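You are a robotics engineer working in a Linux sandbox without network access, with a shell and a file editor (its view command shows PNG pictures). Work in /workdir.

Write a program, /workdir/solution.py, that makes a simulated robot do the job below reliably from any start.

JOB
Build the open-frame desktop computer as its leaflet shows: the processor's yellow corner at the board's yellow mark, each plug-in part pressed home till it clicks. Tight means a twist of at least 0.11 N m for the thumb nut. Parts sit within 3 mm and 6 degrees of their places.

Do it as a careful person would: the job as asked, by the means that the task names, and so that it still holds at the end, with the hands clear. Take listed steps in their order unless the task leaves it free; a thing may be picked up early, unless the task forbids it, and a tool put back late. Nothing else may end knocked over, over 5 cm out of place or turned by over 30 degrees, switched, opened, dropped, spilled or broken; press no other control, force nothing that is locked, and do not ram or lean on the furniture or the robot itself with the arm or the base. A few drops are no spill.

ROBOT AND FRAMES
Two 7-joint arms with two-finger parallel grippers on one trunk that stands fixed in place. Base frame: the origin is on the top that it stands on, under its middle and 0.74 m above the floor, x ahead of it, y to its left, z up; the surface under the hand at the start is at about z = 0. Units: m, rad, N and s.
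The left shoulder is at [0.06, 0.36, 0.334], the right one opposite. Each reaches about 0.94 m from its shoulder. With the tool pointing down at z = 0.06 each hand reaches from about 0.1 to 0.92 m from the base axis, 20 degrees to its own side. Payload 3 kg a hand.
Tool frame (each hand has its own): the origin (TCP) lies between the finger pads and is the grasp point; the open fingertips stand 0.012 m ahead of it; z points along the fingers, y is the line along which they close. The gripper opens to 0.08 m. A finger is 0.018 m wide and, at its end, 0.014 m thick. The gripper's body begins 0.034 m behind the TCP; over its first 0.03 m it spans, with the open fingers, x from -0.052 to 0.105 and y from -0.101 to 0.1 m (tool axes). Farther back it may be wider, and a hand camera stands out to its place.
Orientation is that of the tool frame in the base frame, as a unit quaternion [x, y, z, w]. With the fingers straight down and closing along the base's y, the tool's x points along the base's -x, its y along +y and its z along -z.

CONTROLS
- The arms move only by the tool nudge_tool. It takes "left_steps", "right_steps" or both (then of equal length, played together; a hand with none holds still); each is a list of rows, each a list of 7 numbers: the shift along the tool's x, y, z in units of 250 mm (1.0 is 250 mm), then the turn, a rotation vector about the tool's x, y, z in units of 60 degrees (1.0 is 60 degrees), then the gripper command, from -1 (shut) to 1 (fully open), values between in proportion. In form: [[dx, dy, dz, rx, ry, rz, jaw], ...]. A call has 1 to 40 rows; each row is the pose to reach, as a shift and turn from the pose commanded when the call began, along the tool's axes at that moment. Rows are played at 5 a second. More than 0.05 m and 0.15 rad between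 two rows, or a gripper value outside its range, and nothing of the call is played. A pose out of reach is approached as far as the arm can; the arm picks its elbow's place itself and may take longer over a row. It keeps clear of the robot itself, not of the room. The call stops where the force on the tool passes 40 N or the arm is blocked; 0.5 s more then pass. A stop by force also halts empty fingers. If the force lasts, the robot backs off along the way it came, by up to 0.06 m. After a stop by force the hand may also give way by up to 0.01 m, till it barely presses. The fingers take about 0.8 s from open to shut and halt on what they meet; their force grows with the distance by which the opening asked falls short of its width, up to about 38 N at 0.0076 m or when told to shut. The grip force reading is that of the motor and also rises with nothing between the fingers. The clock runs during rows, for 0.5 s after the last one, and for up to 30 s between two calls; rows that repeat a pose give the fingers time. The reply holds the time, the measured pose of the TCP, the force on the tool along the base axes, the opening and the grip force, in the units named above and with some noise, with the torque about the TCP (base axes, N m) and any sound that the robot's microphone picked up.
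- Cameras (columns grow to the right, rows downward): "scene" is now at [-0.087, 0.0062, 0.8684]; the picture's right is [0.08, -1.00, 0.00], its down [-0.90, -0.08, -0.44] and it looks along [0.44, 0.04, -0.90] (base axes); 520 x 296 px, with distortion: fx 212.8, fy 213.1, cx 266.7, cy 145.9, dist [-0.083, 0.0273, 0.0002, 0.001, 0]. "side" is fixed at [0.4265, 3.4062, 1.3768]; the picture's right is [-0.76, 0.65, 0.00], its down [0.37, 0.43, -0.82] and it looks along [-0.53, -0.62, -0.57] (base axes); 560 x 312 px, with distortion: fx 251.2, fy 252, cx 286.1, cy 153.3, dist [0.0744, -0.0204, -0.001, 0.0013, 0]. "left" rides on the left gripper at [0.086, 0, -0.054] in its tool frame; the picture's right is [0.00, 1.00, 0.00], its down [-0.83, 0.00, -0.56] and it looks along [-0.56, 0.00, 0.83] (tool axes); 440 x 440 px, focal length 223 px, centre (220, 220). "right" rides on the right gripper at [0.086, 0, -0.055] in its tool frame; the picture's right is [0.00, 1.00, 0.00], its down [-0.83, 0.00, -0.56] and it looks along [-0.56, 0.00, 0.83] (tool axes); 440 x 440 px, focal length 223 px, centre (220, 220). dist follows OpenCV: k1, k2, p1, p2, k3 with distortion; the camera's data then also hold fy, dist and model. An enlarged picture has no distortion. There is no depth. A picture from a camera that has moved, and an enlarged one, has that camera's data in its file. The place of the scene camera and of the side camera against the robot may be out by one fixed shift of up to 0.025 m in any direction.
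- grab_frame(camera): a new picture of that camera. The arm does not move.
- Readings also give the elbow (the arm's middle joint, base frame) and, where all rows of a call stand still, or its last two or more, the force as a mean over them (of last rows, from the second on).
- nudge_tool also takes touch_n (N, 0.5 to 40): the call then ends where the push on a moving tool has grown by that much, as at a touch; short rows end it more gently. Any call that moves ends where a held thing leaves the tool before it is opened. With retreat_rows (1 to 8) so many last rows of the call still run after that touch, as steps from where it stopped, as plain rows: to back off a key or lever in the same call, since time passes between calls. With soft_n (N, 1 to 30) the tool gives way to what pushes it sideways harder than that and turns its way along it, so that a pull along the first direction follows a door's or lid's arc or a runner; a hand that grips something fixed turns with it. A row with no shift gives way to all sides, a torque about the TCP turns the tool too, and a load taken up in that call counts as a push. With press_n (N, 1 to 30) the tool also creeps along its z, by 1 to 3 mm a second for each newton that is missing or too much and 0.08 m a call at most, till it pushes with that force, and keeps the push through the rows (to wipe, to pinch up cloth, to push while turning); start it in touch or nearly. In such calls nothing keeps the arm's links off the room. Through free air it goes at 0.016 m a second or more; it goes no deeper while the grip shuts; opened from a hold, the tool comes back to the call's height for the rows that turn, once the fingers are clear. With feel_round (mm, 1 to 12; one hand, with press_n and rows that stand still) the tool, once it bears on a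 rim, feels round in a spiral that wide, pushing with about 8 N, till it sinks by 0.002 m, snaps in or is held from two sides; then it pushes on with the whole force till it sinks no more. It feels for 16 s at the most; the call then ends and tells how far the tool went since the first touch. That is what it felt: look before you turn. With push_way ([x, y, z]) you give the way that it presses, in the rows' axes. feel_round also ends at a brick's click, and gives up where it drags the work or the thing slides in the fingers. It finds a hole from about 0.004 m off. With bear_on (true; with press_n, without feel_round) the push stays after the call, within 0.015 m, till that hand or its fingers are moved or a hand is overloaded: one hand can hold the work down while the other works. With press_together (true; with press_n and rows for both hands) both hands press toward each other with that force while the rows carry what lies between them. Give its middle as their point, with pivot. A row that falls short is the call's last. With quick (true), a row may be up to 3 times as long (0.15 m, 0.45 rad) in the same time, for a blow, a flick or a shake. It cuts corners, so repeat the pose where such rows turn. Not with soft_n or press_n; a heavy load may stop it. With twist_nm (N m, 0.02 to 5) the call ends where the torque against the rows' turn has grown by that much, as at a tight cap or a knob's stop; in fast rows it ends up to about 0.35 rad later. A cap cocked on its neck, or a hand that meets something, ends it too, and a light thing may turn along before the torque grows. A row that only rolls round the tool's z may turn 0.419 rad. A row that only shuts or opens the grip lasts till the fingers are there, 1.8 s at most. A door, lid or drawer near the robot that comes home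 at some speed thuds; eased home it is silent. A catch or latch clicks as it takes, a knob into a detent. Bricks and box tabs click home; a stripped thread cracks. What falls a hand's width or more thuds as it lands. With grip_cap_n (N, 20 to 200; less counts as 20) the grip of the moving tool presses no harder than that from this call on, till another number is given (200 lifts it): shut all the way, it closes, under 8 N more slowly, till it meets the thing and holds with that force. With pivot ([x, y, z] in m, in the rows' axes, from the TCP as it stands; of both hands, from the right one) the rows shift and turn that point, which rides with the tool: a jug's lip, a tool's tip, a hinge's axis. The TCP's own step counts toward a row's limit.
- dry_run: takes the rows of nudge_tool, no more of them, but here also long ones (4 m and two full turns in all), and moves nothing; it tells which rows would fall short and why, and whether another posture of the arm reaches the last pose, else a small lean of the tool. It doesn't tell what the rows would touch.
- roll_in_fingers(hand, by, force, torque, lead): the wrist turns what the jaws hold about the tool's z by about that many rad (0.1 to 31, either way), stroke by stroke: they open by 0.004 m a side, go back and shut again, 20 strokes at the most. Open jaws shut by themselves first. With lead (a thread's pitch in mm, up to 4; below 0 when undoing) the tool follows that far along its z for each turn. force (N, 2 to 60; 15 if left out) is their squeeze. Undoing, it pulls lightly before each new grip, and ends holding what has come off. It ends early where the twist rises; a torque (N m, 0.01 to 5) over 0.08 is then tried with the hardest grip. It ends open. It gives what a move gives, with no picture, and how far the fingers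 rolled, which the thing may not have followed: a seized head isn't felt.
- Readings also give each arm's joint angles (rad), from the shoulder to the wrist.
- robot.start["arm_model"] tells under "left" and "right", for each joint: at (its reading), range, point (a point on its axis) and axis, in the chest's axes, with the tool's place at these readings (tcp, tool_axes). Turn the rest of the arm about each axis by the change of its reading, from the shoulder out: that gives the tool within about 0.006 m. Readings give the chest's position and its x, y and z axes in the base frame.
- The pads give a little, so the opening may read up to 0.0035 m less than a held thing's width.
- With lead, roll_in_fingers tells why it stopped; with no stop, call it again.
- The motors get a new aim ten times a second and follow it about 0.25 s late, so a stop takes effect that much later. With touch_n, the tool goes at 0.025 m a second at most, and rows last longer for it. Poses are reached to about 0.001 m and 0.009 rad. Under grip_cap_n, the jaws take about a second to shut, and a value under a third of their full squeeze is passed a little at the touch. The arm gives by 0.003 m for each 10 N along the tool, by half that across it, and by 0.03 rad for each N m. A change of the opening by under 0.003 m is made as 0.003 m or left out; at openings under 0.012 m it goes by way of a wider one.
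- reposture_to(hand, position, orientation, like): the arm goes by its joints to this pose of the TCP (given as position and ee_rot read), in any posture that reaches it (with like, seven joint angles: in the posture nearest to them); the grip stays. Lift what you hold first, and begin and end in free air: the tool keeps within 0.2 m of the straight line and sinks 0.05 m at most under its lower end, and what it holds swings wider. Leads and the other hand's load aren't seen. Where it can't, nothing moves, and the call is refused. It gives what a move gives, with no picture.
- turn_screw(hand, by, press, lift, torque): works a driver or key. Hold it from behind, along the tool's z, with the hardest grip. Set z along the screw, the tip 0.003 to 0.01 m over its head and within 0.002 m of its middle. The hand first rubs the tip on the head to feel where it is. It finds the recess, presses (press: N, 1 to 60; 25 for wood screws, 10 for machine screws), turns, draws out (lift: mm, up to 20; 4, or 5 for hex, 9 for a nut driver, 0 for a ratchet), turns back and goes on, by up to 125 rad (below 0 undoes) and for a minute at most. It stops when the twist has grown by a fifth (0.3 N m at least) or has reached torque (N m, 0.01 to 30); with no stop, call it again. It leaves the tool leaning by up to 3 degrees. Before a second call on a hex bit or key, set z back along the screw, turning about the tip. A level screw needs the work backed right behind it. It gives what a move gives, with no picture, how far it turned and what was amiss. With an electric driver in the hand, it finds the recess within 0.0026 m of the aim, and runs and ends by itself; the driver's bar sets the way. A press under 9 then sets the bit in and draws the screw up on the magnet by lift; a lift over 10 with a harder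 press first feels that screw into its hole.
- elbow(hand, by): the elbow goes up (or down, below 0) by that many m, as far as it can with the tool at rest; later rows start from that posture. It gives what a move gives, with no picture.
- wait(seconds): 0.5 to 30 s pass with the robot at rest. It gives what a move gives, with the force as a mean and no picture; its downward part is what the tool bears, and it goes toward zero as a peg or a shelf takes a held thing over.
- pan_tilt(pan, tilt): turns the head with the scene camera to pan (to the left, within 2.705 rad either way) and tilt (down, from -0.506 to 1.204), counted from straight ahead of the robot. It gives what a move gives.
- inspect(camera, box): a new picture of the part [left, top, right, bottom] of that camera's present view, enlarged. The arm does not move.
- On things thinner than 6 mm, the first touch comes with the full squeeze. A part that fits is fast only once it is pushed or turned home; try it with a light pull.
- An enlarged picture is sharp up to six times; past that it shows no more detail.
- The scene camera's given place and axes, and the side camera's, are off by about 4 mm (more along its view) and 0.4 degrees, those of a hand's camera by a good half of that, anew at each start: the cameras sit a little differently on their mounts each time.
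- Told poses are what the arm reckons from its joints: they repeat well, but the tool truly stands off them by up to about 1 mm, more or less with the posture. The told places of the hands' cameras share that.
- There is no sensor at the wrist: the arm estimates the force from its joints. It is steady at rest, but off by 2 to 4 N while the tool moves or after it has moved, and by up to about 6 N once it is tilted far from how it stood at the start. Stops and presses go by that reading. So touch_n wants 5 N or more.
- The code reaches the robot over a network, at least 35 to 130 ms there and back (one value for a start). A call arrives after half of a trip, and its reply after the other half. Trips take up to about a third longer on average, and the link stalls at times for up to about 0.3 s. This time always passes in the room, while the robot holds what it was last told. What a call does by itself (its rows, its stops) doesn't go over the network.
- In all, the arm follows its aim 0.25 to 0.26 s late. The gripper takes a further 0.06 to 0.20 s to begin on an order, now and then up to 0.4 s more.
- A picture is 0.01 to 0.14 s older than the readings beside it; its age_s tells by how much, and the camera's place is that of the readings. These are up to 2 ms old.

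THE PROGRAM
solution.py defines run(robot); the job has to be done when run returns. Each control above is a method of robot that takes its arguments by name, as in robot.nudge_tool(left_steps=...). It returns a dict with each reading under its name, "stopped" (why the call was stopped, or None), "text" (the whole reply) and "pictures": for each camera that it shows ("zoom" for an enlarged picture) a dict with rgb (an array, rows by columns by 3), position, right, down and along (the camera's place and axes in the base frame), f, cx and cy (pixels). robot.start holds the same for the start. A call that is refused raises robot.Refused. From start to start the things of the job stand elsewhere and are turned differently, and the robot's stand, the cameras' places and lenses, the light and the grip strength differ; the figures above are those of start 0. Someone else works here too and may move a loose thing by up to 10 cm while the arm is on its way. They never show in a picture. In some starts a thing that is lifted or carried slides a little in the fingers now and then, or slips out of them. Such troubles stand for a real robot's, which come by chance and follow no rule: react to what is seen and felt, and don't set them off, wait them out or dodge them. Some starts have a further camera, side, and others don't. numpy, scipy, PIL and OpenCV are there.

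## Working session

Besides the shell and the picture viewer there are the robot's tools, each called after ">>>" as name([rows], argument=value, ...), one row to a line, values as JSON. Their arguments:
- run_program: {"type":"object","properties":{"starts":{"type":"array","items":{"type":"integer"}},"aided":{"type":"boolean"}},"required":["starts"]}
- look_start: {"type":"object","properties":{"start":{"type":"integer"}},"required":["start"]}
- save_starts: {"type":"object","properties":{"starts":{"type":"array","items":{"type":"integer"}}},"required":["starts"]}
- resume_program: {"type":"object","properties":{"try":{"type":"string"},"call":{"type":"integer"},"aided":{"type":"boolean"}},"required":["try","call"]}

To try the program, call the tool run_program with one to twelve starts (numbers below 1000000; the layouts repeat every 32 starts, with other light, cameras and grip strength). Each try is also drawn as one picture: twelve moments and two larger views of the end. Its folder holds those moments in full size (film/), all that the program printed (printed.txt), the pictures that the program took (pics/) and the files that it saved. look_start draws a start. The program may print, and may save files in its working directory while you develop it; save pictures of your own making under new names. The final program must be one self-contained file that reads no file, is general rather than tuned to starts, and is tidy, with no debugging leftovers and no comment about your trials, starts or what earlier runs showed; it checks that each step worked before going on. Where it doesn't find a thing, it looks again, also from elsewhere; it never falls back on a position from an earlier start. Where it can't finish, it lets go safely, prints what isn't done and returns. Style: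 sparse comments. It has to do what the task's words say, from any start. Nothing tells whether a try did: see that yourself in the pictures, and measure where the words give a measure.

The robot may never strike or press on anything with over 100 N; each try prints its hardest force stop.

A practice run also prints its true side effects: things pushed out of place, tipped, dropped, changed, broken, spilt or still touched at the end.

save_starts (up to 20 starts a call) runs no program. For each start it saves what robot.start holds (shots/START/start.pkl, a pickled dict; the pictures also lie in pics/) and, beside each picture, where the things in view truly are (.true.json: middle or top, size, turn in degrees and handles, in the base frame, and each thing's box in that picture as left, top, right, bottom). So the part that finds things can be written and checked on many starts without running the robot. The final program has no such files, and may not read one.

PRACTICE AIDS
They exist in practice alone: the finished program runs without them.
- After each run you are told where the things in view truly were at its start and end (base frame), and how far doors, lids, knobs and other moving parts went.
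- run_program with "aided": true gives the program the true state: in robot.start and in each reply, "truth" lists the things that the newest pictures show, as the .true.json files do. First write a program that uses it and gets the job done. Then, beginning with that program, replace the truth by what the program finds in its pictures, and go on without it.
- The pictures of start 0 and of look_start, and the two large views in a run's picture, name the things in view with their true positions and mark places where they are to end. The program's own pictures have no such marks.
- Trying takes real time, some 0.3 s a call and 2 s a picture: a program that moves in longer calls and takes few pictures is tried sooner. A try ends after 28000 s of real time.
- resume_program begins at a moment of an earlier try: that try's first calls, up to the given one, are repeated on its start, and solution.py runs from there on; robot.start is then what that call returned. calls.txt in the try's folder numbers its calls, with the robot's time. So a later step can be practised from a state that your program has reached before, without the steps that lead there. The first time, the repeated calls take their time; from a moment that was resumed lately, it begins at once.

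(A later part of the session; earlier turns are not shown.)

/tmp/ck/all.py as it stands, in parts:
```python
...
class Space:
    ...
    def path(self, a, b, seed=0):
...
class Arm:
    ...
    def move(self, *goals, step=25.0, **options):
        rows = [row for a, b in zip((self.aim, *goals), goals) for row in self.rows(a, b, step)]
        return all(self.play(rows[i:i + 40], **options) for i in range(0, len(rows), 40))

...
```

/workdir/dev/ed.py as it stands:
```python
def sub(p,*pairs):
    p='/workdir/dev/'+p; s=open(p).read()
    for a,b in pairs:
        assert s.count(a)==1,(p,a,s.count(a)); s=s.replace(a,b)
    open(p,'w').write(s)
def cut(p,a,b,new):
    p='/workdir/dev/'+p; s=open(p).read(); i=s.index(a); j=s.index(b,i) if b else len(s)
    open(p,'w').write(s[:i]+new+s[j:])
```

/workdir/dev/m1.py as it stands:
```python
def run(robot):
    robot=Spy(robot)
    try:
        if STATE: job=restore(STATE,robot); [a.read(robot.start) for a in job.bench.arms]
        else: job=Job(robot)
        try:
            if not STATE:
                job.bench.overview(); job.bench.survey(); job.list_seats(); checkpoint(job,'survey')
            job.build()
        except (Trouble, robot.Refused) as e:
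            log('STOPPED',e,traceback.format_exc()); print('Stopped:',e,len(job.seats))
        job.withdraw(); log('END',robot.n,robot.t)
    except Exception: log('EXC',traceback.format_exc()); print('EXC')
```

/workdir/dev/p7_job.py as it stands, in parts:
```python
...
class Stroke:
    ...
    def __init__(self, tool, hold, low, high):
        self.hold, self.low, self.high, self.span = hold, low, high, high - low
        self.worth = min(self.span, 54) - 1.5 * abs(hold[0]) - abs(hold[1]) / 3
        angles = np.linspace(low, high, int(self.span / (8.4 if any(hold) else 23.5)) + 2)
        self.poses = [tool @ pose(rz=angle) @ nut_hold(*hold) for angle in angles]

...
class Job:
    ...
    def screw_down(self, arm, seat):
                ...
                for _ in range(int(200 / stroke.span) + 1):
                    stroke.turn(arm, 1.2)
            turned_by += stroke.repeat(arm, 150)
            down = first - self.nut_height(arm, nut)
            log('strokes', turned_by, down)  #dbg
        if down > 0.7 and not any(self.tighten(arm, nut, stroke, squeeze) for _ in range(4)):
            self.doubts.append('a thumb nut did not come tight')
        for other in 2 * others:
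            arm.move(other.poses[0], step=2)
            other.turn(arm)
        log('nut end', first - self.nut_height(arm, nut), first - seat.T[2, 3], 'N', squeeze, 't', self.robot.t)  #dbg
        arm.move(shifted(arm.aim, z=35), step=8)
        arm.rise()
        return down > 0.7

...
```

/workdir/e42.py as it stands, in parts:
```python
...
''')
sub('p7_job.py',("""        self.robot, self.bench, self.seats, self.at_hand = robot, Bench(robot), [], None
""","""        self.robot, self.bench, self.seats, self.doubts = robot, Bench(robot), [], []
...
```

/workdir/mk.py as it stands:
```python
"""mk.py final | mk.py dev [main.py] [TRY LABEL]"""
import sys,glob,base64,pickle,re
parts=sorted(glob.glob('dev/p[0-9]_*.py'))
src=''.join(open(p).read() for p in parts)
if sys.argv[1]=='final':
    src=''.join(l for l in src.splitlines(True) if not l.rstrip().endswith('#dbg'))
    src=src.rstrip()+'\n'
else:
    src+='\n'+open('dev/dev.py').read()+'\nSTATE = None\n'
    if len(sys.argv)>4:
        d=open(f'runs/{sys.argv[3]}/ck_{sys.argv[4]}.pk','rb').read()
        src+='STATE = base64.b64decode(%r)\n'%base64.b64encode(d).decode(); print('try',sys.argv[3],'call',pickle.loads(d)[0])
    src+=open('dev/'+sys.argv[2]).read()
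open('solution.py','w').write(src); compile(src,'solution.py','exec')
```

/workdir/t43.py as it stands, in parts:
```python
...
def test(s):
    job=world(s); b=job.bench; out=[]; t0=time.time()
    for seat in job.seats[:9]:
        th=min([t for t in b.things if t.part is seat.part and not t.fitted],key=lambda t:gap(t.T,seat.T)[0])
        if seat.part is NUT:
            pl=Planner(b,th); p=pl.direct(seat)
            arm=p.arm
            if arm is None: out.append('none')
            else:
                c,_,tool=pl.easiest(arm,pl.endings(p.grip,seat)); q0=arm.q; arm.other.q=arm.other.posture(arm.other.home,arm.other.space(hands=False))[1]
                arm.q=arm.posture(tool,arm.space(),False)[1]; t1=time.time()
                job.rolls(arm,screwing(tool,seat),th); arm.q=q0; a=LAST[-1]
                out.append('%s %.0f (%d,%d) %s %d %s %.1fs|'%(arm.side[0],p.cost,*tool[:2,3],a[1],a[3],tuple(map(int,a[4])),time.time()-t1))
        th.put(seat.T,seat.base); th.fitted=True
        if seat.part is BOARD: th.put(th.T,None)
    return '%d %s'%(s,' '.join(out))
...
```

```bash
cd /workdir && cat > e_a.py <<'EOF'
import sys; sys.path.insert(0,'dev')
from ed import *
sub('p7_job.py',('''            arm.move(other.poses[0], step=2)
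''',''))
EOF
python3 e_a.py; sed -i 's/job.rolls(arm,screwing(tool,seat),th); arm.q=q0; a=LAST\[-1\]/job.strokes_for(arm,screwing(tool,seat),th); arm.q=q0; a=LAST[-1]/; s/a\[1\],a\[3\],tuple(map(int,a\[4\]))/[(h,int(l),int(s)) for h,l,s in a[1]],0,0/' t43.py; python3 t43.py 12 9; sed -i "s/job.withdraw(); log('END',robot.n,robot.t)/job.withdraw(); log('END',robot.n,robot.t,job.doubts); print(job.doubts)/" dev/m1.py; python3 mk.py dev m1.py; cat dev/p5_bench.py
```

```text
12 r 10 (148,62) [((-2, 0), -20, 20), ((-5, 0), -28, 24), ((-5, -12), -24, 26)] 0 0 7.9s| r 6 (300,65) [((2, 0), -44, 62), ((5, 0), -52, 70), ((-2, 0), -10, 32)] 0 0 3.0s| r 6 (151,-89) [((2, 0), -20, 54), ((-2, 0), -24, 50), ((4, 0), -16, 58)] 0 0 1.7s| l 4 (303,-86) [((0, 0), -48, 94), ((-2, 0), -54, 96), ((-4, 0), -42, 96)] 0 0 0.6s|
9 r 7 (253,6) [((5, -12), -30, 54), ((5, -12), -30, 54), ((5, -12), -30, 54)] 0 0 9.2s| l 6 (405,11) [((2, 0), -44, 62), ((5, 0), -52, 70), ((-2, 0), -10, 32)] 0 0 1.7s| r 5 (258,-145) [((0, 0), -40, 60), ((0, 0), -40, 60), ((5, 0), -40, 74)] 0 0 2.2s| l 4 (410,-140) [((0, 0), -46, 92), ((-2, 0), -54, 96), ((-4, 0), -42, 96)] 0 0 3.7s|
# ---------------------------------------------------------------- what is where

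# How many there are of each loose part, and the score with which one usually shows.
LOOSE = {CARD: (1, 0.8), FAN: (1, 0.9), DRIVE: (1, 1.0), PAD: (1, 0.8), PROCESSOR: (1, 1.05), SINK: (1, 0.95),
         BUTTON: (1, 0.8), NUT: (4, 1.15), SPACER: (4, 1.15)}


class Thing:
    """A part at a pose; it rides with the thing or arm that it is `on`."""

    def __init__(self, part, T, on=None):
        self.part, self.local, self.on = part, T, on
        self.fitted, self.doubtful, self.origin = False, False, T

    @property
    def T(self):
        return self.local if self.on is None else self.on.T @ self.local

    @property
    def middle(self):
        return apply(self.T, self.part.shape.middle)

    @property
    def points(self):
        return apply(self.T, self.part.shape.points)

    def put(self, T, on):
        self.local, self.on = rigid(T if on is None else inv(on.T) @ T), on


class Bench:
    def __init__(self, robot):
        self.robot, self.things, self.room, self.clicks, self.sweeps = robot, [], [], 0, 0
        self.refused, self.barren = [], []  # tool poses that came to nothing; places where a part only seemed to be
        self.arms = [Arm(robot, side, self) for side in ('left', 'right')]
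        self.arms[0].other, self.arms[1].other = self.arms[::-1]
        self.bounds = np.array([(-120.0, -760.0), (760.0, 760.0)])
        self.frame = self.board = self.holder = None

    def add(self, part, T, on=None):
        self.things.append(Thing(part, T, on))
        return self.things[-1]

    def standing(self, *but):
        return [(thing.part.shape, thing.T) for thing in self.things if thing not in but and not isinstance(thing.on, Arm)]

    def walls(self):
        return [(Shape([box(*np.outer(half, (-1, 1)).ravel(), 'any')], 1e4), T) for T, half in self.room]

    def boxes(self):
        return [(T @ pose(*shape.middle), shape.half) for shape, T in self.standing() if shape not in (LEAFLET.shape, FOOTING.shape)]

    def dress(self, views, *but):
        """Tells the views what stands in them, leaving out what is to be looked for."""
        for view in views:
            view.others = self.standing(*but, *view.moving) + [pair for key, pair in view.moving.items() if key not in but]
        return views

    def use(self, arm):
        if not arm.other.held:
            arm.other.park()

    # ---- the first look round

    def head_view(self, frame):
        picture = self.robot.inspect(camera='scene', box=frame)['pictures']['zoom']
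        return View(picture, camera_pose(picture))

    def overview(self):
        """The head camera gives the walls and the three big things."""
        self.room = [(pose(1200, 0, 0), np.array([560, 2000, 2000])), (pose(0, -1020, 0), np.array([2000, 500, 2000]))]
        for arm in self.arms:
            arm.calibrate()
        self.add(FOOTING, pose())
        for pan, tilt in (0, 1.05), (0.12, 0.95), (-0.12, 1.15):
            self.robot.pan_tilt(pan=pan, tilt=tilt)
            near, wide = self.head_view([105, 70, 415, 246]), self.head_view([40, 0, 480, 250])
            found = {part: self.big_thing(part, near) for part in (FRAME, BOARD, STOCKED)}
            leaflet = search(LEAFLET.shape, [pose(540, 0, 0, rz=-90)], [wide], grid((160, 260, 0), 6),
                             (8, 8, 15, 0.5, 0.5, 1), 'any', 6)
            log('overview', [(p.name, round(s, 2), show(T)) for p, (s, T) in found.items()], leaflet.score, show(leaflet.T))  #dbg
            if min(score for score, _ in found.values()) > 0.35 and leaflet.score > 0.45:
                break
        else:
            raise Trouble('the frame, the board, the card holder or the leaflet was not found')
        wide.others = [(LEAFLET.shape, leaflet.T)]
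        mat = search(MAT.shape, [shifted(leaflet.T, 180)], [wide], grid((60, 60, 0), 6), (8, 8, 15, 0.1, 0.1, 0.5), 'any', 6)
        self.frame, self.board = self.add(FRAME, found[FRAME][1]), self.add(BOARD, found[BOARD][1])
        self.holder = self.add(HOLDER, found[STOCKED][1])
        for part, T in IN_HOLDER:
            self.add(part, T, self.holder)
        self.leaflet = self.add(LEAFLET, pose(*leaflet.T[:2, 3], rz=-90))
        self.mat = pose(*mat.T[:2, 3])
        self.furnish()

    def big_thing(self, part, view):
        sight = Sight(view)
        T = TopView(sight, 5, self.bounds).matches(part, pose(), 1)[0][1]
        T[2, 3] = BOARD_ON_STAND if part is BOARD else 0
        fits = [refine(part.shape, T @ pose(rz=turn), [view], (8, 8, 0.1, 0.1, 0.1, 3), 'table', reach=(6, 4, 3, 2))
                for turn in (0, 90, 180, 270)]
        return max(((fit.score + 0.5 * sight.painted(part.shape, fit.T)[0], fit.T) for fit in fits), key=lambda pair: pair[0])

    def furnish(self):
        """The walls stand behind the leaflet and along the mat's right edge; the bench's far left is taken."""
        foot, y = self.leaflet.T[0, 3], self.mat[1, 3]
        self.room = [(pose(foot + 675, 0, 0), np.array([500, 2000, 2000])), (pose(0, y - 1122, 0), np.array([2000, 500, 2000])),
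                     (pose(0, y + 1120, 0), np.array([2000, 500, 200])),
                     (pose(*self.leaflet.T[:2, 3], ry=27) @ pose(60, 0, 148), np.array([62, 212, 152]))]
        self.bounds = np.array([(-60, y - 630), (foot + 180, y + 610)])

    def shift_all(self, x, y):
        for thing in self.frame, self.board, self.holder, self.leaflet:
            thing.put(shifted(thing.T, x, y), None)
        self.mat = shifted(self.mat, x, y)
        self.furnish()

    def sweep(self):
        """Pictures from above that cover the bench, each time from other places."""
        (x0, y0), (x1, y1) = self.bounds
        views, phase, self.sweeps = [], self.sweeps, self.sweeps + 1
        for arm in self.arms:
            self.use(arm)
            side = np.sign(arm.home[1, 3])
            rows = [y for y in np.linspace(y0 + 150, y1 - 150, 5 + phase % 2) if y * side > 0]
            for k, y in enumerate(sorted(rows, key=abs)):
                for x in np.linspace(x0 + 170, x1 - 230, 2 + phase % 2)[::1 if k % 2 else -1]:
                    for pull in 0.4, 0.6, 0.8:
                        eye = np.r_[(1 - pull) * np.array([x, y]) + pull * np.array([340, 250 * side]), 470 - 40 * (phase % 3)]
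                        if arm.go(hand_looking(eye, (x, y, 0), 25 * (phase % 3 and (-1) ** phase))):
                            views.append(arm.look(2.0))
                            break
        return views

    def look_down(self, place, height=430.0, span=200.0, turn=0.0, aside=(0, 0)):
        """A picture from above that takes in `span` round the place."""
        for arm in sorted(self.arms, key=lambda arm: abs(norm(arm.chain.points[0, :2] - place[:2]) - 400)):
            self.use(arm)
            for pull in 0.1, 0.35, 0.6, 0.85:
                eye = np.r_[(1 - pull) * place[:2] + pull * np.array([340, 0.55 * arm.home[1, 3]]) + aside, height]
                if arm.go(hand_looking(eye, place, turn)):
                    return [arm.look(np.clip(0.98 * norm(eye - place) / span, 1, 6))]
        return []

    def survey(self):
        views = self.dress(self.look_down(self.frame.middle), self.frame)
        fit = search(FRAME.shape, [self.frame.T], views, grid((39, 39, 0), 3), (5, 5, 0.1, 0.05, 0.05, 2), 'table', 3)
        if fit.score > 0.4:
            self.shift_all(*(fit.T[:2, 3] - self.frame.T[:2, 3]))
        views = self.sweep()
        for thing, shape in (self.frame, FRAME.shape), (self.board, BOARD.shape), (self.holder, STOCKED.shape):
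            self.dress(views, thing, *(t for t in self.things if t.on is thing))
            fit = search(shape, [thing.T], views, grid((15, 15, 0), 3), (5, 5, 0.1, 0.05, 0.05, 2), 'table', 3)
            log('survey', thing.part.name, round(fit.score, 2), show(fit.T), show(thing.T))  #dbg
            thing.put(fit.T, None)
        self.add(REST, shifted(self.board.T, z=-self.board.T[2, 3]))
        leads = {part: [] for part in LOOSE}
        for phase, share in enumerate((0.82, 0.78, 0.66)):
            if self.missing():
                self.gather(self.sweep() if phase else views, leads, share)

    def missing(self):
        return [part for part, (count, _) in LOOSE.items() if sum(thing.part is part for thing in self.things) < count]

    def gather(self, views, leads, share):
        """Adds the loose parts that show with that share of their usual score, the big ones first."""
        tops = [TopView(Sight(view), 2, self.bounds) for view in self.dress(views)]
        for part in self.missing():
            leads[part] += [lead for top in tops for lead in spot(top, part, part.rests)]
            for score, T in sorted(leads[part], key=lambda lead: -lead[0]):
                if score > share * LOOSE[part][1] and part in self.missing() and self.vacant(part, apply(T, part.shape.middle)):
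                    self.add(part, T)
                    log('found', part.name, round(score, 2), show(T))  #dbg

    def vacant(self, part, middle):
        for thing in self.things:
            if thing.part.body is not None and thing.part is not BOARD or thing.part is PAD and part is not PROCESSOR:
                above = apply(inv(thing.T), (*middle[:2], thing.middle[2]))
                if (np.abs(above - thing.part.shape.middle) < thing.part.shape.half + 3).all():
                    return False
        return not self.on_leaflet(middle)

    def on_leaflet(self, place):
        return place[0] > self.leaflet.T[0, 3] - 2 and abs(place[1] - self.leaflet.T[1, 3]) < 212

    # ---- looking again

    def look_round(self, place, span):
        height = place[2] + np.clip(1.5 * span, 230, 430)
        return self.dress([view for turn in (0, 120, 240)
                           for view in self.look_down(place, height, span, 0, 0.4 * height * pose(rz=turn + 60)[:2, 0])])

    def likely(self, part, T):
        middle = apply(T, part.shape.middle)
        on_robot = part in DRAB and FOOTING.shape.distance(middle[None])[0] < 0.8 * part.shape.half.min() + 8 * (part is BUTTON)
        return 0.0 if on_robot or self.on_leaflet(middle) else 0.8 ** sum(norm(middle - place) < 20 for place in self.barren)

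    def leads(self, relief, views, part):
        """The few likeliest poses of a missing part: by its outline if it has little colour, and by its paints."""
        found, traces = [], [Trace(view, part) for view in views]
        if part in DRAB or part is PROCESSOR:
            for top in [TopView(Sight(view), 2.5, self.bounds) for view in views]:
                found += [(2 * score - 1, T) for score, T in spot(top, part, ANY_WAY)]
        found += [settle(relief, traces, part, place, part.radius / 2 + 8, 400)[0] for place in traces_on(relief, traces, part)]
        found = [(score * self.likely(part, T) ** 3, T) for score, T in found]
        found.sort(key=lambda lead: -lead[0])
        log('leads', part.name, *[np.r_[10 * score, apply(T, part.shape.middle), tilt_of(T)] for score, T in found[:6]])  #dbg
        return [T for score, T in found if score > max(0.1, 0.4 * found[0][0])]

    def seek(self, part, place=None, hints=()):
        """Looks for a part that is missing: at the poses `hints`, round the place where it was last, then everywhere."""
        relief, tried, leads = Relief(self.standing(), self.bounds), [], list(hints)
        for look in range(0 if place is not None else 3, 6):
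            if look:
                views = self.look_round(np.r_[place[:2], 20], 50 + 120 * look) if look < 3 else self.dress(self.sweep())
                dump('seek', self.robot, views, part.shape, pose(), pose())  #dbg
                leads = self.leads(relief, views, part)
            middles, count = [apply(T, part.shape.middle) for T in leads], len(tried)
            for middle in middles:
                if len(tried) < count + 3 and all(norm(middle - other) > 15 for _, _, other in tried):
                    views = self.look_round(middle, part.radius + 55)
                    guesses = [T for T, other in zip(leads, middles) if norm(middle - other) < 25][:4]
                    score, T = pin_down(relief, views, part, middle, guesses)
                    tried.append((score and score * self.likely(part, T), T, middle if look else middle + 99))
                    dump('pin', self.robot, views, part.shape, np.array(guesses), tried[-1][1])  #dbg
                    if tried[-1][0] > 0.8:
                        break
            score, T, _ = max(tried, key=lambda option: option[0], default=(0, None, None))
            if score > 0.8 - 0.15 * min(look, 1) - 0.03 * look:
                log('FOUND', part.name, score, show(T), apply(T, part.shape.middle))  #dbg
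                thing = self.add(part, T @ overturned(part) if part.turns == 0 and T[2, 2] < 0 else T)
                thing.doubtful = score < 0.9
                return thing
        raise Trouble(f'the {part.name} was not found')

    def find_base(self, base):
        """Looks for the frame, the board or the holder when it is not where it was; tells how far it has moved."""
        for arm in self.arms:
            arm.park()
        for turn in 0, 50, -50:
            views = self.dress(self.look_down(base.middle, 430, 260, turn), base, *(t for t in self.things if t.on is base))
            guesses = [turned(base.T, base.middle, rz=angle) for angle in range(-30, 31, 3)]
            fit = search(base.part.shape, guesses, views, grid((112, 112, 0), 4), (5, 5, 0.1, 0, 0, 2), 'table', 4)
            log('find base', fit.score, show(fit.T))  #dbg
            if fit.score > 0.3:
                moved = sum(gap(base.T, fit.T))
                base.put(fit.T, base.on)
                return moved
        raise Trouble(f'the {base.part.name} was not found')
```

```bash
cd /workdir && cat > e_a.py <<'EOF'
import sys; sys.path.insert(0,'dev')
from ed import *
sub('p7_job.py',("self.worth = min(self.span, 54) - 1.5","self.worth = min(self.span, 54) - max(0, 40 - self.span) - 1.5"))
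EOF
python3 e_a.py; python3 mk.py dev m1.py
```

```text
(no output)
```

>>> run_program(starts=[1,3,6,9,13,7,8,11])

```text
start 1: the program ran to its end; ended at 370 s after 467 calls; force stops 0; side effects: pc spacer is still touched; picture: runs/038_start1/film.png
truly, at the start (base frame, m): open computer frame middle [0.353, -0.061, 0.019], turned -88.0 degrees; main board middle [0.33, 0.17, 0.036], turned -90.0 degrees; brass spacer middle [0.449, 0.104, 0.007], turned 180.0 degrees; brass spacer middle [0.591, 0.228, 0.007], turned 123.0 degrees; brass spacer middle [0.512, 0.227, 0.007], turned -122.0 degrees; processor middle [0.509, 0.148, 0.002], turned 168.0 degrees; memory module middle [0.365, -0.293, 0.026], turned -87.0 degrees; memory module middle [0.367, -0.331, 0.026], turned -87.0 degrees; graphics card middle [0.452, -0.553, 0.014], turned -33.0 degrees; wireless card middle [0.413, -0.463, 0.025], turned -87.0 degrees; boot stick middle [0.365, -0.466, 0.03], turned -87.0 degrees; power module middle [0.394, -0.374, 0.029], turned -87.0 degrees; power button module middle [0.23, -0.214, 0.008], turned 60.0 degrees; drive module middle [0.556, -0.32, 0.007], turned -73.0 degrees; heat sink middle [0.53, -0.076, 0.02], turned -86.0 degrees; cooling fan middle [0.528, -0.212, 0.007], turned -80.0 degrees
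truly, at the end (base frame, m): open computer frame middle [0.353, -0.061, 0.019], turned -88.0 degrees; main board middle [0.33, 0.17, 0.036], turned -90.0 degrees; brass spacer middle [0.274, 0.012, 0.019], turned -178.0 degrees; brass spacer middle [0.591, 0.228, 0.007], turned 123.0 degrees; brass spacer middle [0.604, 0.728, 0.591], turned -17.0 degrees; brass spacer middle [0.426, 0.018, 0.019], turned -119.0 degrees; processor middle [0.509, 0.148, 0.002], turned 168.0 degrees; thumb nut middle [0.359, 0.381, 0.005], turned -148.0 degrees; thumb nut middle [0.18, 0.009, 0.005], turned 60.0 degrees; memory module middle [0.365, -0.293, 0.026], turned -87.0 degrees; memory module middle [0.367, -0.331, 0.026], turned -87.0 degrees; graphics card middle [0.452, -0.553, 0.014], turned -33.0 degrees; wireless card middle [0.413, -0.463, 0.025], turned -87.0 degrees; boot stick middle [0.365, -0.466, 0.03], turned -87.0 degrees; power module middle [0.394, -0.374, 0.029], turned -87.0 degrees; power button module middle [0.23, -0.214, 0.008], turned 60.0 degrees
Stopped: no place to lay the spacer down 18
[]

start 3: the program ran to its end; ended at 107 s after 61 calls; force stops 0; side effects: none; picture: runs/038_start3/film.png
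truly, at the start (base frame, m): open computer frame middle [0.298, 0.05, 0.019], turned -87.0 degrees; main board middle [0.3, 0.276, 0.036], turned -91.0 degrees; brass spacer middle [0.445, 0.435, 0.007], turned 63.0 degrees; processor middle [0.438, 0.289, 0.002], turned -105.0 degrees; thumb nut middle [0.572, 0.31, 0.005], turned 175.0 degrees; thumb nut middle [0.543, 0.356, 0.005], turned 123.0 degrees; memory module middle [0.34, -0.183, 0.026], turned -88.0 degrees; memory module middle [0.342, -0.221, 0.026], turned -88.0 degrees; graphics card middle [0.028, -0.186, 0.01], turned 154.0 degrees; power module middle [0.369, -0.264, 0.029], turned -88.0 degrees; drive module middle [0.482, -0.18, 0.007], turned -110.0 degrees; heat sink middle [0.475, 0.041, 0.02], turned -88.0 degrees; cooling fan middle [0.481, -0.078, 0.007], turned -104.0 degrees; computer leaflet middle [0.633, 0.04, 0.133], turned -90.0 degrees; processor block middle [0.481, 0.12, 0.007], turned -90.0 degrees; card holder middle [0.309, -0.272, 0.01], turned -88.0 degrees
truly, at the end (base frame, m): open computer frame middle [0.298, 0.05, 0.019], turned -87.0 degrees; main board middle [0.3, 0.276, 0.036], turned -91.0 degrees; brass spacer middle [0.445, 0.435, 0.007], turned 63.0 degrees; processor middle [0.438, 0.289, 0.002], turned -105.0 degrees; thumb nut middle [0.572, 0.31, 0.005], turned 175.0 degrees; thumb nut middle [0.543, 0.356, 0.005], turned 123.0 degrees; memory module middle [0.34, -0.183, 0.026], turned -88.0 degrees; memory module middle [0.342, -0.221, 0.026], turned -88.0 degrees; graphics card middle [0.028, -0.186, 0.01], turned 154.0 degrees; wireless card middle [0.386, -0.354, 0.025], turned -88.0 degrees; boot stick middle [0.338, -0.356, 0.03], turned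 -88.0 degrees; power module middle [0.369, -0.264, 0.029], turned -88.0 degrees; power button module middle [0.12, 0.015, 0.008], turned -16.0 degrees; drive module middle [0.482, -0.18, 0.007], turned -110.0 degrees; heat sink middle [0.475, 0.041, 0.02], turned -88.0 degrees; cooling fan middle [0.481, -0.078, 0.007], turned -104.0 degrees
EXC

start 6: the program ran to its end; ended at 4435 s after 2629 calls; force stops 0; side effects: none; picture: runs/038_start6/film.png
truly, at the start (base frame, m): open computer frame middle [0.362, -0.045, 0.019], turned -89.0 degrees; main board middle [0.364, 0.181, 0.036], turned -92.0 degrees; brass spacer middle [0.544, 0.207, 0.007], turned 5.0 degrees; brass spacer middle [0.538, -0.006, 0.007], turned -55.0 degrees; brass spacer middle [0.479, 0.182, 0.007], turned 23.0 degrees; brass spacer middle [0.502, 0.381, 0.007], turned -28.0 degrees; processor middle [0.517, 0.105, 0.01], turned 31.0 degrees; thumb nut middle [0.519, 0.328, 0.005], turned 89.0 degrees; memory module middle [0.363, -0.215, 0.026], turned -83.0 degrees; memory module middle [0.368, -0.253, 0.026], turned -83.0 degrees; graphics card middle [0.192, -0.032, 0.01], turned 96.0 degrees; wireless card middle [0.423, -0.382, 0.025], turned -83.0 degrees; boot stick middle [0.375, -0.388, 0.03], turned -83.0 degrees; power module middle [0.398, -0.294, 0.029], turned -83.0 degrees; power button module middle [0.377, -0.163, 0.008], turned 88.0 degrees; drive module middle [0.452, -0.493, 0.007], turned -63.0 degrees
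truly, at the end (base frame, m): open computer frame middle [0.381, -0.047, 0.019], turned -95.0 degrees; main board middle [0.382, -0.048, 0.042], turned -95.0 degrees; brass spacer middle [0.3, -0.117, 0.019], turned 0.0 degrees; brass spacer middle [0.464, 0.023, 0.019], turned -61.0 degrees; brass spacer middle [0.311, 0.035, 0.019], turned 18.0 degrees; brass spacer middle [0.45, -0.129, 0.019], turned -89.0 degrees; processor middle [0.394, -0.039, 0.034], turned -95.0 degrees; thumb nut middle [0.451, -0.129, 0.034], turned -33.0 degrees; thumb nut middle [0.299, -0.116, 0.034], turned -132.0 degrees; thumb nut middle [0.464, 0.022, 0.034], turned 121.0 degrees; thumb nut middle [0.312, 0.035, 0.034], turned -63.0 degrees; memory module middle [0.383, -0.084, 0.048], turned -95.0 degrees; memory module middle [0.381, -0.105, 0.048], turned -95.0 degrees; graphics card middle [0.192, -0.032, 0.01], turned 96.0 degrees; wireless card middle [0.457, -0.018, 0.047], turned -95.0 degrees; boot stick middle [0.454, -0.058, 0.053], turned -95.0 degrees
Stopped: the power button would not go in 3
['a thumb nut did not come tight']

start 9: the program ran to its end; ended at 1564 s after 1058 calls; force stops 0; side effects: pc spacer is still touched; picture: runs/038_start9/film.png
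truly, at the start (base frame, m): open computer frame middle [0.332, -0.067, 0.019], turned -88.0 degrees; main board middle [0.353, 0.198, 0.036], turned -90.0 degrees; brass spacer middle [0.476, 0.222, 0.007], turned -53.0 degrees; brass spacer middle [0.462, 0.276, 0.007], turned -179.0 degrees; processor middle [0.496, 0.114, 0.002], turned -116.0 degrees; thumb nut middle [0.631, 0.289, 0.005], turned 173.0 degrees; memory module middle [0.389, -0.24, 0.026], turned -89.0 degrees; memory module middle [0.39, -0.278, 0.026], turned -89.0 degrees; graphics card middle [0.615, -0.408, 0.01], turned 126.0 degrees; wireless card middle [0.431, -0.412, 0.025], turned -89.0 degrees; boot stick middle [0.383, -0.413, 0.03], turned -89.0 degrees; power module middle [0.416, -0.323, 0.029], turned -89.0 degrees; power button module middle [0.244, -0.332, 0.016], turned 156.0 degrees; drive module middle [0.309, -0.517, 0.007], turned 50.0 degrees; heat sink middle [0.534, -0.078, 0.02], turned -89.0 degrees; cooling fan middle [0.521, -0.153, 0.007], turned -84.0 degrees
truly, at the end (base frame, m): open computer frame middle [0.298, -0.138, 0.024], turned -68.0 degrees; main board middle [0.353, 0.198, 0.036], turned -90.0 degrees; brass spacer middle [0.339, -0.039, 0.02], turned -72.0 degrees; brass spacer middle [0.256, -0.239, 0.065], turned -138.0 degrees; processor middle [0.496, 0.114, 0.002], turned -116.0 degrees; thumb nut middle [0.631, 0.289, 0.005], turned 173.0 degrees; thumb nut middle [0.258, 0.088, 0.005], turned 162.0 degrees; memory module middle [0.389, -0.246, 0.026], turned -88.0 degrees; memory module middle [0.39, -0.284, 0.026], turned -88.0 degrees; graphics card middle [0.615, -0.408, 0.01], turned 126.0 degrees; wireless card middle [0.432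, -0.418, 0.025], turned -88.0 degrees; boot stick middle [0.384, -0.419, 0.03], turned -88.0 degrees; power module middle [0.416, -0.328, 0.029], turned -88.0 degrees; power button module middle [0.245, -0.337, 0.016], turned 140.0 degrees; drive module middle [0.309, -0.517, 0.007], turned 50.0 degrees; heat sink middle [0.534, -0.078, 0.02], turned -89.0 degrees
EXC

start 13: the program ran to its end; ended at 3302 s after 2083 calls; force stops 2, the hardest at 48 N; side effects: none; picture: runs/038_start13/film.png
truly, at the start (base frame, m): open computer frame middle [0.319, -0.009, 0.019], turned -91.0 degrees; main board middle [0.273, 0.257, 0.036], turned -96.0 degrees; brass spacer middle [0.377, 0.374, 0.007], turned 56.0 degrees; brass spacer middle [0.357, 0.422, 0.007], turned 126.0 degrees; processor middle [0.415, 0.183, 0.002], turned -109.0 degrees; thumb nut middle [0.438, 0.265, 0.005], turned -29.0 degrees; thumb nut middle [0.453, 0.319, 0.005], turned -99.0 degrees; thumb nut middle [0.401, 0.262, 0.005], turned 108.0 degrees; thumb nut middle [0.418, 0.344, 0.005], turned -13.0 degrees; memory module middle [0.357, -0.202, 0.026], turned -89.0 degrees; memory module middle [0.358, -0.24, 0.026], turned -89.0 degrees; graphics card middle [0.14, -0.193, 0.014], turned -176.0 degrees; boot stick middle [0.351, -0.375, 0.03], turned -89.0 degrees; power module middle [0.384, -0.284, 0.029], turned -89.0 degrees; power button module middle [0.211, -0.329, 0.016], turned 158.0 degrees; drive module middle [0.244, -0.472, 0.007], turned -61.0 degrees
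truly, at the end (base frame, m): open computer frame middle [0.319, -0.008, 0.019], turned -91.0 degrees; main board middle [0.318, -0.009, 0.042], turned -91.0 degrees; brass spacer middle [0.397, 0.065, 0.019], turned 56.0 degrees; brass spacer middle [0.393, -0.086, 0.019], turned 112.0 degrees; processor middle [0.33, 0.001, 0.034], turned -91.0 degrees; thumb nut middle [0.396, 0.066, 0.034], turned 96.0 degrees; thumb nut middle [0.241, -0.083, 0.034], turned -140.0 degrees; thumb nut middle [0.245, 0.069, 0.034], turned 22.0 degrees; thumb nut middle [0.393, -0.086, 0.034], turned -129.0 degrees; memory module middle [0.352, -0.273, 0.026], turned -90.0 degrees; memory module middle [0.352, -0.31, 0.026], turned -90.0 degrees; graphics card middle [0.125, -0.227, 0.01], turned 159.0 degrees; boot stick middle [0.391, -0.015, 0.053], turned -91.0 degrees; power module middle [0.378, -0.355, 0.029], turned -90.0 degrees; power button module middle [0.206, -0.393, 0.016], turned 123.0 degrees; drive module middle [0.271, 0.006, 0.038], turned -91.0 degrees
Stopped: the wireless card was not found 8
[]

start 7: the program ran to its end; ended at 2982 s after 1724 calls; force stops 0; side effects: none; picture: runs/038_start7/film.png
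truly, at the start (base frame, m): open computer frame middle [0.297, -0.141, 0.019], turned 1.0 degrees; main board middle [0.318, 0.131, 0.036], turned -95.0 degrees; brass spacer middle [0.442, 0.096, 0.007], turned 84.0 degrees; processor middle [0.484, -0.024, 0.016], turned -5.0 degrees; thumb nut middle [0.469, 0.216, 0.005], turned -104.0 degrees; thumb nut middle [0.484, 0.139, 0.005], turned 74.0 degrees; memory module middle [0.346, -0.292, 0.026], turned -90.0 degrees; memory module middle [0.346, -0.33, 0.026], turned -90.0 degrees; graphics card middle [0.394, -0.575, 0.01], turned -162.0 degrees; wireless card middle [0.384, -0.465, 0.025], turned -90.0 degrees; boot stick middle [0.336, -0.465, 0.03], turned -90.0 degrees; power module middle [0.371, -0.375, 0.029], turned -90.0 degrees; power button module middle [0.264, -0.365, 0.016], turned -52.0 degrees; drive module middle [0.544, -0.423, 0.007], turned -173.0 degrees; heat sink middle [0.476, -0.124, 0.02], turned -82.0 degrees; cooling fan middle [0.48, -0.23, 0.007], turned -90.0 degrees
truly, at the end (base frame, m): open computer frame middle [0.295, -0.141, 0.019], turned 1.0 degrees; main board middle [0.296, -0.142, 0.042], turned 1.0 degrees; brass spacer middle [0.372, -0.217, 0.019], turned 56.0 degrees; brass spacer middle [0.22, -0.219, 0.019], turned -172.0 degrees; processor middle [0.285, -0.13, 0.034], turned 1.0 degrees; thumb nut middle [0.218, -0.066, 0.034], turned 133.0 degrees; thumb nut middle [0.37, -0.064, 0.034], turned 22.0 degrees; thumb nut middle [0.22, -0.218, 0.034], turned -25.0 degrees; thumb nut middle [0.372, -0.216, 0.034], turned -17.0 degrees; memory module middle [0.331, -0.137, 0.048], turned 1.0 degrees; memory module middle [0.352, -0.137, 0.048], turned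 1.0 degrees; graphics card middle [0.302, -0.22, 0.067], turned 1.0 degrees; wireless card middle [0.259, -0.07, 0.047], turned 1.0 degrees; boot stick middle [0.299, -0.069, 0.054], turned 1.0 degrees; power module middle [0.373, -0.137, 0.052], turned 0.0 degrees; power button module middle [0.372, -0.187, 0.044], turned 1.0 degrees
[]

start 8: the program ran to its end; ended at 3088 s after 1976 calls; force stops 0; side effects: none; picture: runs/038_start8/film.png
truly, at the start (base frame, m): open computer frame middle [0.295, -0.054, 0.019], turned 176.0 degrees; main board middle [0.333, 0.187, 0.036], turned -92.0 degrees; brass spacer middle [0.474, 0.256, 0.007], turned -89.0 degrees; processor middle [0.485, 0.135, 0.002], turned -139.0 degrees; thumb nut middle [0.482, 0.013, 0.005], turned 90.0 degrees; thumb nut middle [0.554, 0.165, 0.005], turned 1.0 degrees; memory module middle [0.359, -0.235, 0.026], turned -89.0 degrees; memory module middle [0.359, -0.273, 0.026], turned -89.0 degrees; graphics card middle [0.267, -0.484, 0.01], turned 3.0 degrees; wireless card middle [0.4, -0.407, 0.025], turned -89.0 degrees; boot stick middle [0.352, -0.408, 0.03], turned -89.0 degrees; power module middle [0.385, -0.318, 0.029], turned -89.0 degrees; power button module middle [0.538, -0.427, 0.008], turned -62.0 degrees; drive module middle [0.593, -0.336, 0.007], turned 18.0 degrees; heat sink middle [0.489, -0.074, 0.02], turned -72.0 degrees; cooling fan middle [0.537, -0.232, 0.007], turned -81.0 degrees
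truly, at the end (base frame, m): open computer frame middle [0.295, -0.054, 0.019], turned 176.0 degrees; main board middle [0.333, 0.187, 0.036], turned -92.0 degrees; brass spacer middle [0.367, -0.135, 0.019], turned -102.0 degrees; brass spacer middle [0.376, 0.017, 0.019], turned -4.0 degrees; brass spacer middle [0.42, 0.38, 0.007], turned 151.0 degrees; brass spacer middle [0.224, 0.026, 0.019], turned 56.0 degrees; processor middle [0.485, 0.135, 0.002], turned -139.0 degrees; thumb nut middle [0.482, 0.013, 0.005], turned 90.0 degrees; thumb nut middle [0.554, 0.165, 0.005], turned 1.0 degrees; memory module middle [0.359, -0.235, 0.026], turned -89.0 degrees; memory module middle [0.359, -0.273, 0.026], turned -89.0 degrees; graphics card middle [0.267, -0.484, 0.01], turned 3.0 degrees; wireless card middle [0.4, -0.407, 0.025], turned -89.0 degrees; boot stick middle [0.352, -0.408, 0.03], turned -89.0 degrees; power module middle [0.385, -0.318, 0.029], turned -89.0 degrees; power button module middle [0.538, -0.427, 0.008], turned -62.0 degrees
Stopped: the spacer would not go in 17
[]

start 11: the program ran to its end; ended at 4137 s after 2471 calls; force stops 0; side effects: none; picture: runs/038_start11/film.png
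truly, at the start (base frame, m): open computer frame middle [0.364, -0.055, 0.019], turned -88.0 degrees; main board middle [0.326, 0.176, 0.036], turned -92.0 degrees; brass spacer middle [0.528, 0.258, 0.007], turned 69.0 degrees; processor middle [0.456, 0.199, 0.002], turned 5.0 degrees; thumb nut middle [0.527, 0.101, 0.005], turned -93.0 degrees; thumb nut middle [0.562, 0.071, 0.005], turned 4.0 degrees; thumb nut middle [0.521, 0.35, 0.005], turned -57.0 degrees; memory module middle [0.396, -0.242, 0.026], turned -90.0 degrees; memory module middle [0.396, -0.28, 0.026], turned -90.0 degrees; graphics card middle [0.151, -0.194, 0.01], turned -18.0 degrees; wireless card middle [0.434, -0.415, 0.025], turned -90.0 degrees; power module middle [0.421, -0.325, 0.029], turned -90.0 degrees; drive module middle [0.569, -0.32, 0.007], turned 54.0 degrees; heat sink middle [0.541, -0.065, 0.02], turned -90.0 degrees; cooling fan middle [0.537, -0.179, 0.007], turned 164.0 degrees; card holder middle [0.361, -0.33, 0.01], turned -90.0 degrees
truly, at the end (base frame, m): open computer frame middle [0.376, -0.061, 0.019], turned -90.0 degrees; main board middle [0.376, -0.061, 0.042], turned -90.0 degrees; brass spacer middle [0.452, 0.014, 0.019], turned 49.0 degrees; processor middle [0.389, -0.051, 0.034], turned -90.0 degrees; thumb nut middle [0.3, 0.015, 0.034], turned -176.0 degrees; thumb nut middle [0.3, -0.137, 0.034], turned 39.0 degrees; thumb nut middle [0.452, 0.015, 0.034], turned -174.0 degrees; thumb nut middle [0.452, -0.137, 0.034], turned 163.0 degrees; memory module middle [0.38, -0.097, 0.048], turned -90.0 degrees; memory module middle [0.38, -0.118, 0.048], turned -90.0 degrees; graphics card middle [0.298, -0.066, 0.067], turned -90.0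 degrees; wireless card middle [0.448, -0.026, 0.047], turned -91.0 degrees; boot stick middle [0.449, -0.066, 0.053], turned -91.0 degrees; power module middle [0.38, -0.138, 0.052], turned -90.0 degrees; power button module middle [0.33, -0.137, 0.043], turned -90.0 degrees; drive module middle [0.329, -0.047, 0.038], turned -90.0 degrees
[]
```

```bash
cd /workdir; cat lg.py; tail -25 runs/038_start3/log.txt | cut -c1-220; echo ======; tail -50 runs/038_start1/log.txt | cut -c1-220
```

```text
"""lg.py RUN [skip-regex] [from-regex]: compact log"""
import sys,re,glob
f=(glob.glob(f'runs/{sys.argv[1]}/log.txt')+glob.glob(f'runs/{sys.argv[1]}*/log.txt'))[0]; skip=sys.argv[2] if len(sys.argv)>2 else '^$'; on=len(sys.argv)<4; out=[]
for l in open(f):
    l=l.rstrip()
    on=on or re.search(sys.argv[3],l)
    if not on or re.search(skip,l): continue
    if l.startswith('push '):
        v=list(map(float,l.split()[1:])); p=' %.1f/%.0f'%tuple(v[:2])+('/%.2f'%v[2] if len(v)>2 and abs(v[2])>0.2 else '')
        if out and out[-1].startswith('push '): out[-1]+=p
        else: out.append('push'+p)
    else: out.append(re.sub(r'nudge_tool |reposture_to |stopped \((left|right) hand\): |; the commanded pose is now the measured one','',l).replace('-0.0,','0,')[:230])
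print('\n'.join(out))
    job.build()
    ~~~~~~~~~^^
  File "solution.py", line 1926, in build
    self.fill(self.seats[0])
    ~~~~~~~~~^^^^^^^^^^^^^^^
  File "solution.py", line 1939, in fill
    if self.fell_in(thing, seat) or self.set_in(self.take(thing, seat), seat):
                                                ~~~~~~~~~^^^^^^^^^^^^^
  File "solution.py", line 2110, in take
    if self.grasp(arm, thing, grip, plan.opening):
       ~~~~~~~~~~^^^^^^^^^^^^^^^^^^^^^^^^^^^^^^^^
  File "solution.py", line 2163, in grasp
    if not self.examine(arm, thing, grip, opening):
           ~~~~~~~~~~~~^^^^^^^^^^^^^^^^^^^^^^^^^^^
  File "solution.py", line 2145, in examine
    self.locate(other, [arm.frame_on(other.points, 10)], 4.5)
    ~~~~~~~~~~~^^^^^^^^^^^^^^^^^^^^^^^^^^^^^^^^^^^^^^^^^^^^^^
  File "solution.py", line 2041, in locate
    fit = best([thing.T], askew)
  File "solution.py", line 2038, in best
    return search(shape, guesses, views, shifts, free, 'table', 1.5, axes, 3 + 3 * loose)
  File "solution.py", line 411, in search
    return max(fits, key=lambda fit: fit.score)
ValueError: max() iterable argument is empty

======
#418 reposture_to REFUSED it found no way there; nothing moved
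#419 reposture_to REFUSED it found no way there; nothing moved
#421 reposture_to REFUSED it found no way there; nothing moved
#422 reposture_to REFUSED it found no way there; nothing moved
#423 reposture_to REFUSED it found no way there; nothing moved
#424 reposture_to REFUSED it found no way there; nothing moved
go failed left 459.4,320.0,85.6,180.0,0.0,180.0 False
#426 reposture_to REFUSED it found no way there; nothing moved
#429 reposture_to REFUSED it found no way there; nothing moved
#430 reposture_to REFUSED it found no way there; nothing moved
#431 reposture_to REFUSED it found no way there; nothing moved
#432 reposture_to REFUSED it found no way there; nothing moved
go failed left 519.5,300.3,85.6,180.0,0.0,150.0 False
#433 reposture_to REFUSED it found no way there; nothing moved
#434 reposture_to REFUSED it found no way there; nothing moved
#437 reposture_to REFUSED it found no way there; nothing moved
#438 reposture_to REFUSED it found no way there; nothing moved
#439 reposture_to REFUSED it found no way there; nothing moved
#440 reposture_to REFUSED it found no way there; nothing moved
go failed left 539.5,300.3,85.6,180.0,0.0,150.0 False
#441 reposture_to REFUSED it found no way there; nothing moved
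#442 reposture_to REFUSED it found no way there; nothing moved
#444 reposture_to REFUSED it found no way there; nothing moved
#445 reposture_to REFUSED it found no way there; nothing moved
#446 reposture_to REFUSED it found no way there; nothing moved
#447 reposture_to REFUSED it found no way there; nothing moved
#448 reposture_to REFUSED it found no way there; nothing moved
#449 reposture_to REFUSED it found no way there; nothing moved
go failed left 260.0,359.9,480.0,180.0,0.0,180.0 False
#450 reposture_to REFUSED it found no way there; nothing moved
#451 reposture_to REFUSED it found no way there; nothing moved
#452 reposture_to REFUSED it found no way there; nothing moved
#453 reposture_to REFUSED it found no way there; nothing moved
#454 reposture_to REFUSED it found no way there; nothing moved
#455 reposture_to REFUSED it found no way there; nothing moved
#456 reposture_to REFUSED it found no way there; nothing moved
#457 reposture_to REFUSED it found no way there; nothing moved
#458 reposture_to REFUSED it found no way there; nothing moved
go failed left 350.0,359.9,500.0,180.0,0.0,180.0 False
#459 reposture_to REFUSED it found no way there; nothing moved
#460 reposture_to REFUSED it found no way there; nothing moved
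#461 reposture_to REFUSED it found no way there; nothing moved
#462 reposture_to REFUSED it found no way there; nothing moved
#463 reposture_to REFUSED it found no way there; nothing moved
#464 reposture_to REFUSED it found no way there; nothing moved
#465 reposture_to REFUSED it found no way there; nothing moved
#466 reposture_to REFUSED it found no way there; nothing moved
#467 reposture_to REFUSED it found no way there; nothing moved
go failed left 430.0,359.9,420.0,180.0,0.0,180.0 False
END 467 367.6 []
```

```bash
cd /workdir && python3 lg.py 038_start1 'REFUSED|^found|^regard|^base|^stud' | head -70; echo; grep -n "" runs/038_start1/calls.txt | sed -n '100,135p' | cut -c1-200
```

```text
calibration left 1.5,1.3,-4.9 0.9
calibration left 1.5,1.3,-4.9 0.87
calibration right -0.7,-1.1,0.6 0.89
calibration right -0.7,-1.1,0.6 0.89
overview [('frame', np.float64(1.1), array([353.99, -51.65,   0.  ,   0.  ,   0.01, -87.81])), ('main board', np.float64(0.72), array([338.26, 177.08,  23.  ,   0.  ,   0.01, -92.6 ])), ('card holder', np.float64(1.02), array([ 33
survey frame 0.67 352.2,-61.2,0.1,0.0,0.0,-88.0 352.0,-60.3,0.0,0.0,0.0,-87.8
survey main board 0.64 330.1,168.9,23.1,0.0,0.0,-90.8 336.3,168.4,23.0,0.0,0.0,-92.6
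survey card holder 0.71 334.3,-383.1,0.0,0.0,0.0,-86.6 334.5,-379.6,0,0,0,-86.9
== checkpoint survey call 55 t 64.0 real 108
plan spacer 3.08 right grip 0.0,0.0,15.0,180.0,0.0,180.0 depth 11 open 28.0 449.7,102.5,15.0,-180.0,0.0,-180.0 None
locate spacer 0.73 0.23 449.4,103.7,-0.9,0.0,0.1,0.0 moved -0.3,1.2,-1.0,0.0,0.1,-0.0
locate spacer 0.71 0.2 449.0,103.9,1.0,0.2,0.2,0.0 moved -0.5,0.1,1.9,0.1,0.1,0.0
room 4.69
width 11.2 for 12.0 N 34.4 0.2,-0.4,0.1
rise 0.0 depth 11.0
#89 {'touch_n': 7} z 27.8 F -0.1,-1.4,0.9 Mz 0.25 w 11.2 stopped in row 17 (right hand): TOUCH (on line)
lowered 0 0 0.0,0.1,0.4 0.4
== checkpoint 19 call 93 t 126.6 real 147
plan spacer 2.92 left grip 0.0,0.0,15.0,180.0,0.0,180.0 depth 11 open 28.0 512.8,225.4,15.0,180.0,0.0,-180.0 None
locate spacer 0.68 0.18 512.5,227.0,-0.7,0,0.1,0.0 moved -0.3,1.6,-0.8,0,0.1,0.0
locate spacer 0.71 0.24 512.2,227.0,0.4,0.1,0.1,0.0 moved -0.3,0,1.2,0.1,0.1,0.0
room 4.18
width 10.8 for 12.0 N 34.5 0.2,-0.4,0.0
rise 0.0 depth 11.0
#127 {'touch_n': 7} z 27.4 F 0.7,1.1,-0.2 Mz 0.04 w 10.6 stopped in row 17 (left hand): TOUCH (on line)
lowered 0 0 0.3,-0.3,0.6 -0.3
== checkpoint 18 call 131 t 173.0 real 184
plan spacer 3.12 left grip 0.0,0.0,15.0,180.0,0.0,180.0 depth 11 open 28.0 340.8,313.4,15.0,-180.0,0.0,-120.0 None
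locate spacer 0.61 0.34 341.0,314.5,0,0.0,0.0,60.0 moved 0.1,1.1,-0.1,0,0.0,-0.0
locate thumb nut 0.46 0.15 295.6,318.6,1.2,0.0,0.0,-0.0 moved 0.1,-0.2,1.2,0.0,0.0,-0.0
locate spacer 0.63 0.31 340.6,314.6,0.6,0,0.1,60.0 moved -0.3,0.1,0.7,-0.1,0,0.0
room 4.41
width 11.0 for 12.0 N 34.8 0.5,0.3,-0.6
go failed left 339.6,-137.6,97.5,180.0,0.0,-177.6 False
go failed left 336.9,-158.0,97.5,180.0,0.0,162.4 False
PUT DOWN spacer
go failed left 499.4,260.0,85.6,-180.0,-0.1,180.0 False
go failed left 479.4,300.0,85.6,-180.0,-0.1,180.0 False
go failed left 479.4,240.0,85.6,-180.0,-0.1,180.0 False
go failed left 539.4,300.0,85.6,-180.0,-0.1,180.0 False
go failed left 499.4,260.0,85.6,180.0,0.0,180.0 False
go failed left 479.4,300.0,85.6,180.0,0.0,180.0 False
go failed left 479.4,240.0,85.6,180.0,0.0,180.0 False
go failed left 539.4,300.0,85.6,180.0,0.0,180.0 False
TROUBLE no place to lay the spacer down
PUT DOWN spacer
go failed left 499.4,260.0,85.6,-180.0,-0.1,180.0 False
go failed left 439.4,340.0,85.6,-180.0,-0.1,180.0 False
go failed left 459.4,340.0,85.6,-180.0,-0.1,180.0 False
go failed left 459.4,360.0,85.6,-180.0,-0.1,180.0 False
go failed left 499.5,260.3,85.6,180.0,0.0,150.0 False
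go failed left 439.4,340.0,85.6,180.0,0.0,180.0 False
go failed left 459.4,340.0,85.6,180.0,0.0,180.0 False
go failed left 459.4,360.0,85.6,180.0,0.0,180.0 False
TROUBLE no place to lay the spacer down
PUT DOWN spacer
go failed left 499.5,260.3,85.6,-180.0,-0.1,150.0 False
go failed left 459.4,320.0,85.6,-180.0,-0.1,180.0 False
go failed left 519.5,300.3,85.6,-180.0,-0.1,150.0 False
go failed left 479.4,340.0,85.6,-180.0,-0.1,180.0 False
go failed left 499.5,260.3,85.6,180.0,0.0,150.0 False
go failed left 459.4,320.0,85.6,180.0,0.0,180.0 False
go failed left 519.5,300.3,85.6,180.0,0.0,150.0 False
go failed left 479.4,340.0,85.6,180.0,0.0,180.0 False
TROUBLE no place to lay the spacer down
STOPPED no place to lay the spacer down Traceback (most recent call last):
  File "solution.py", line 2640, in run
    job.build()
    ~~~~~~~~~^^
  File "solution.py", line 1926, in build

100:100 140.2 s inspect
101:101 141.4 s reposture_to
102:102 142.3 s reposture_to
103:103 143.3 s wait
104:104 143.4 s inspect
105:105 144.6 s nudge_tool
106:106 146.8 s nudge_tool
107:107 147.6 s nudge_tool
108:108 148.7 s nudge_tool
109:109 150.5 s nudge_tool
110:110 151.6 s wait
111:111 151.6 s inspect
112:112 154.5 s reposture_to
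113:113 155.6 s wait
114:114 155.6 s inspect
115:115 156.8 s wait
116:116 156.8 s inspect
117:117 158.0 s reposture_to
118:118 158.8 s reposture_to
119:119 159.9 s wait
120:120 160.0 s inspect
121:121 161.2 s wait
122:122 161.2 s inspect
123:123 162.4 s wait
124:124 162.5 s inspect
125:125 163.5 s nudge_tool
126:126 164.5 s nudge_tool
127:127 168.6 s nudge_tool
128:128 169.4 s nudge_tool
129:129 170.7 s nudge_tool
130:130 172.1 s nudge_tool
131:131 173.0 s reposture_to
132:132 175.7 s nudge_tool
133:133 177.8 s reposture_to
134:134 179.7 s reposture_to
135:135 181.5 s reposture_to
```

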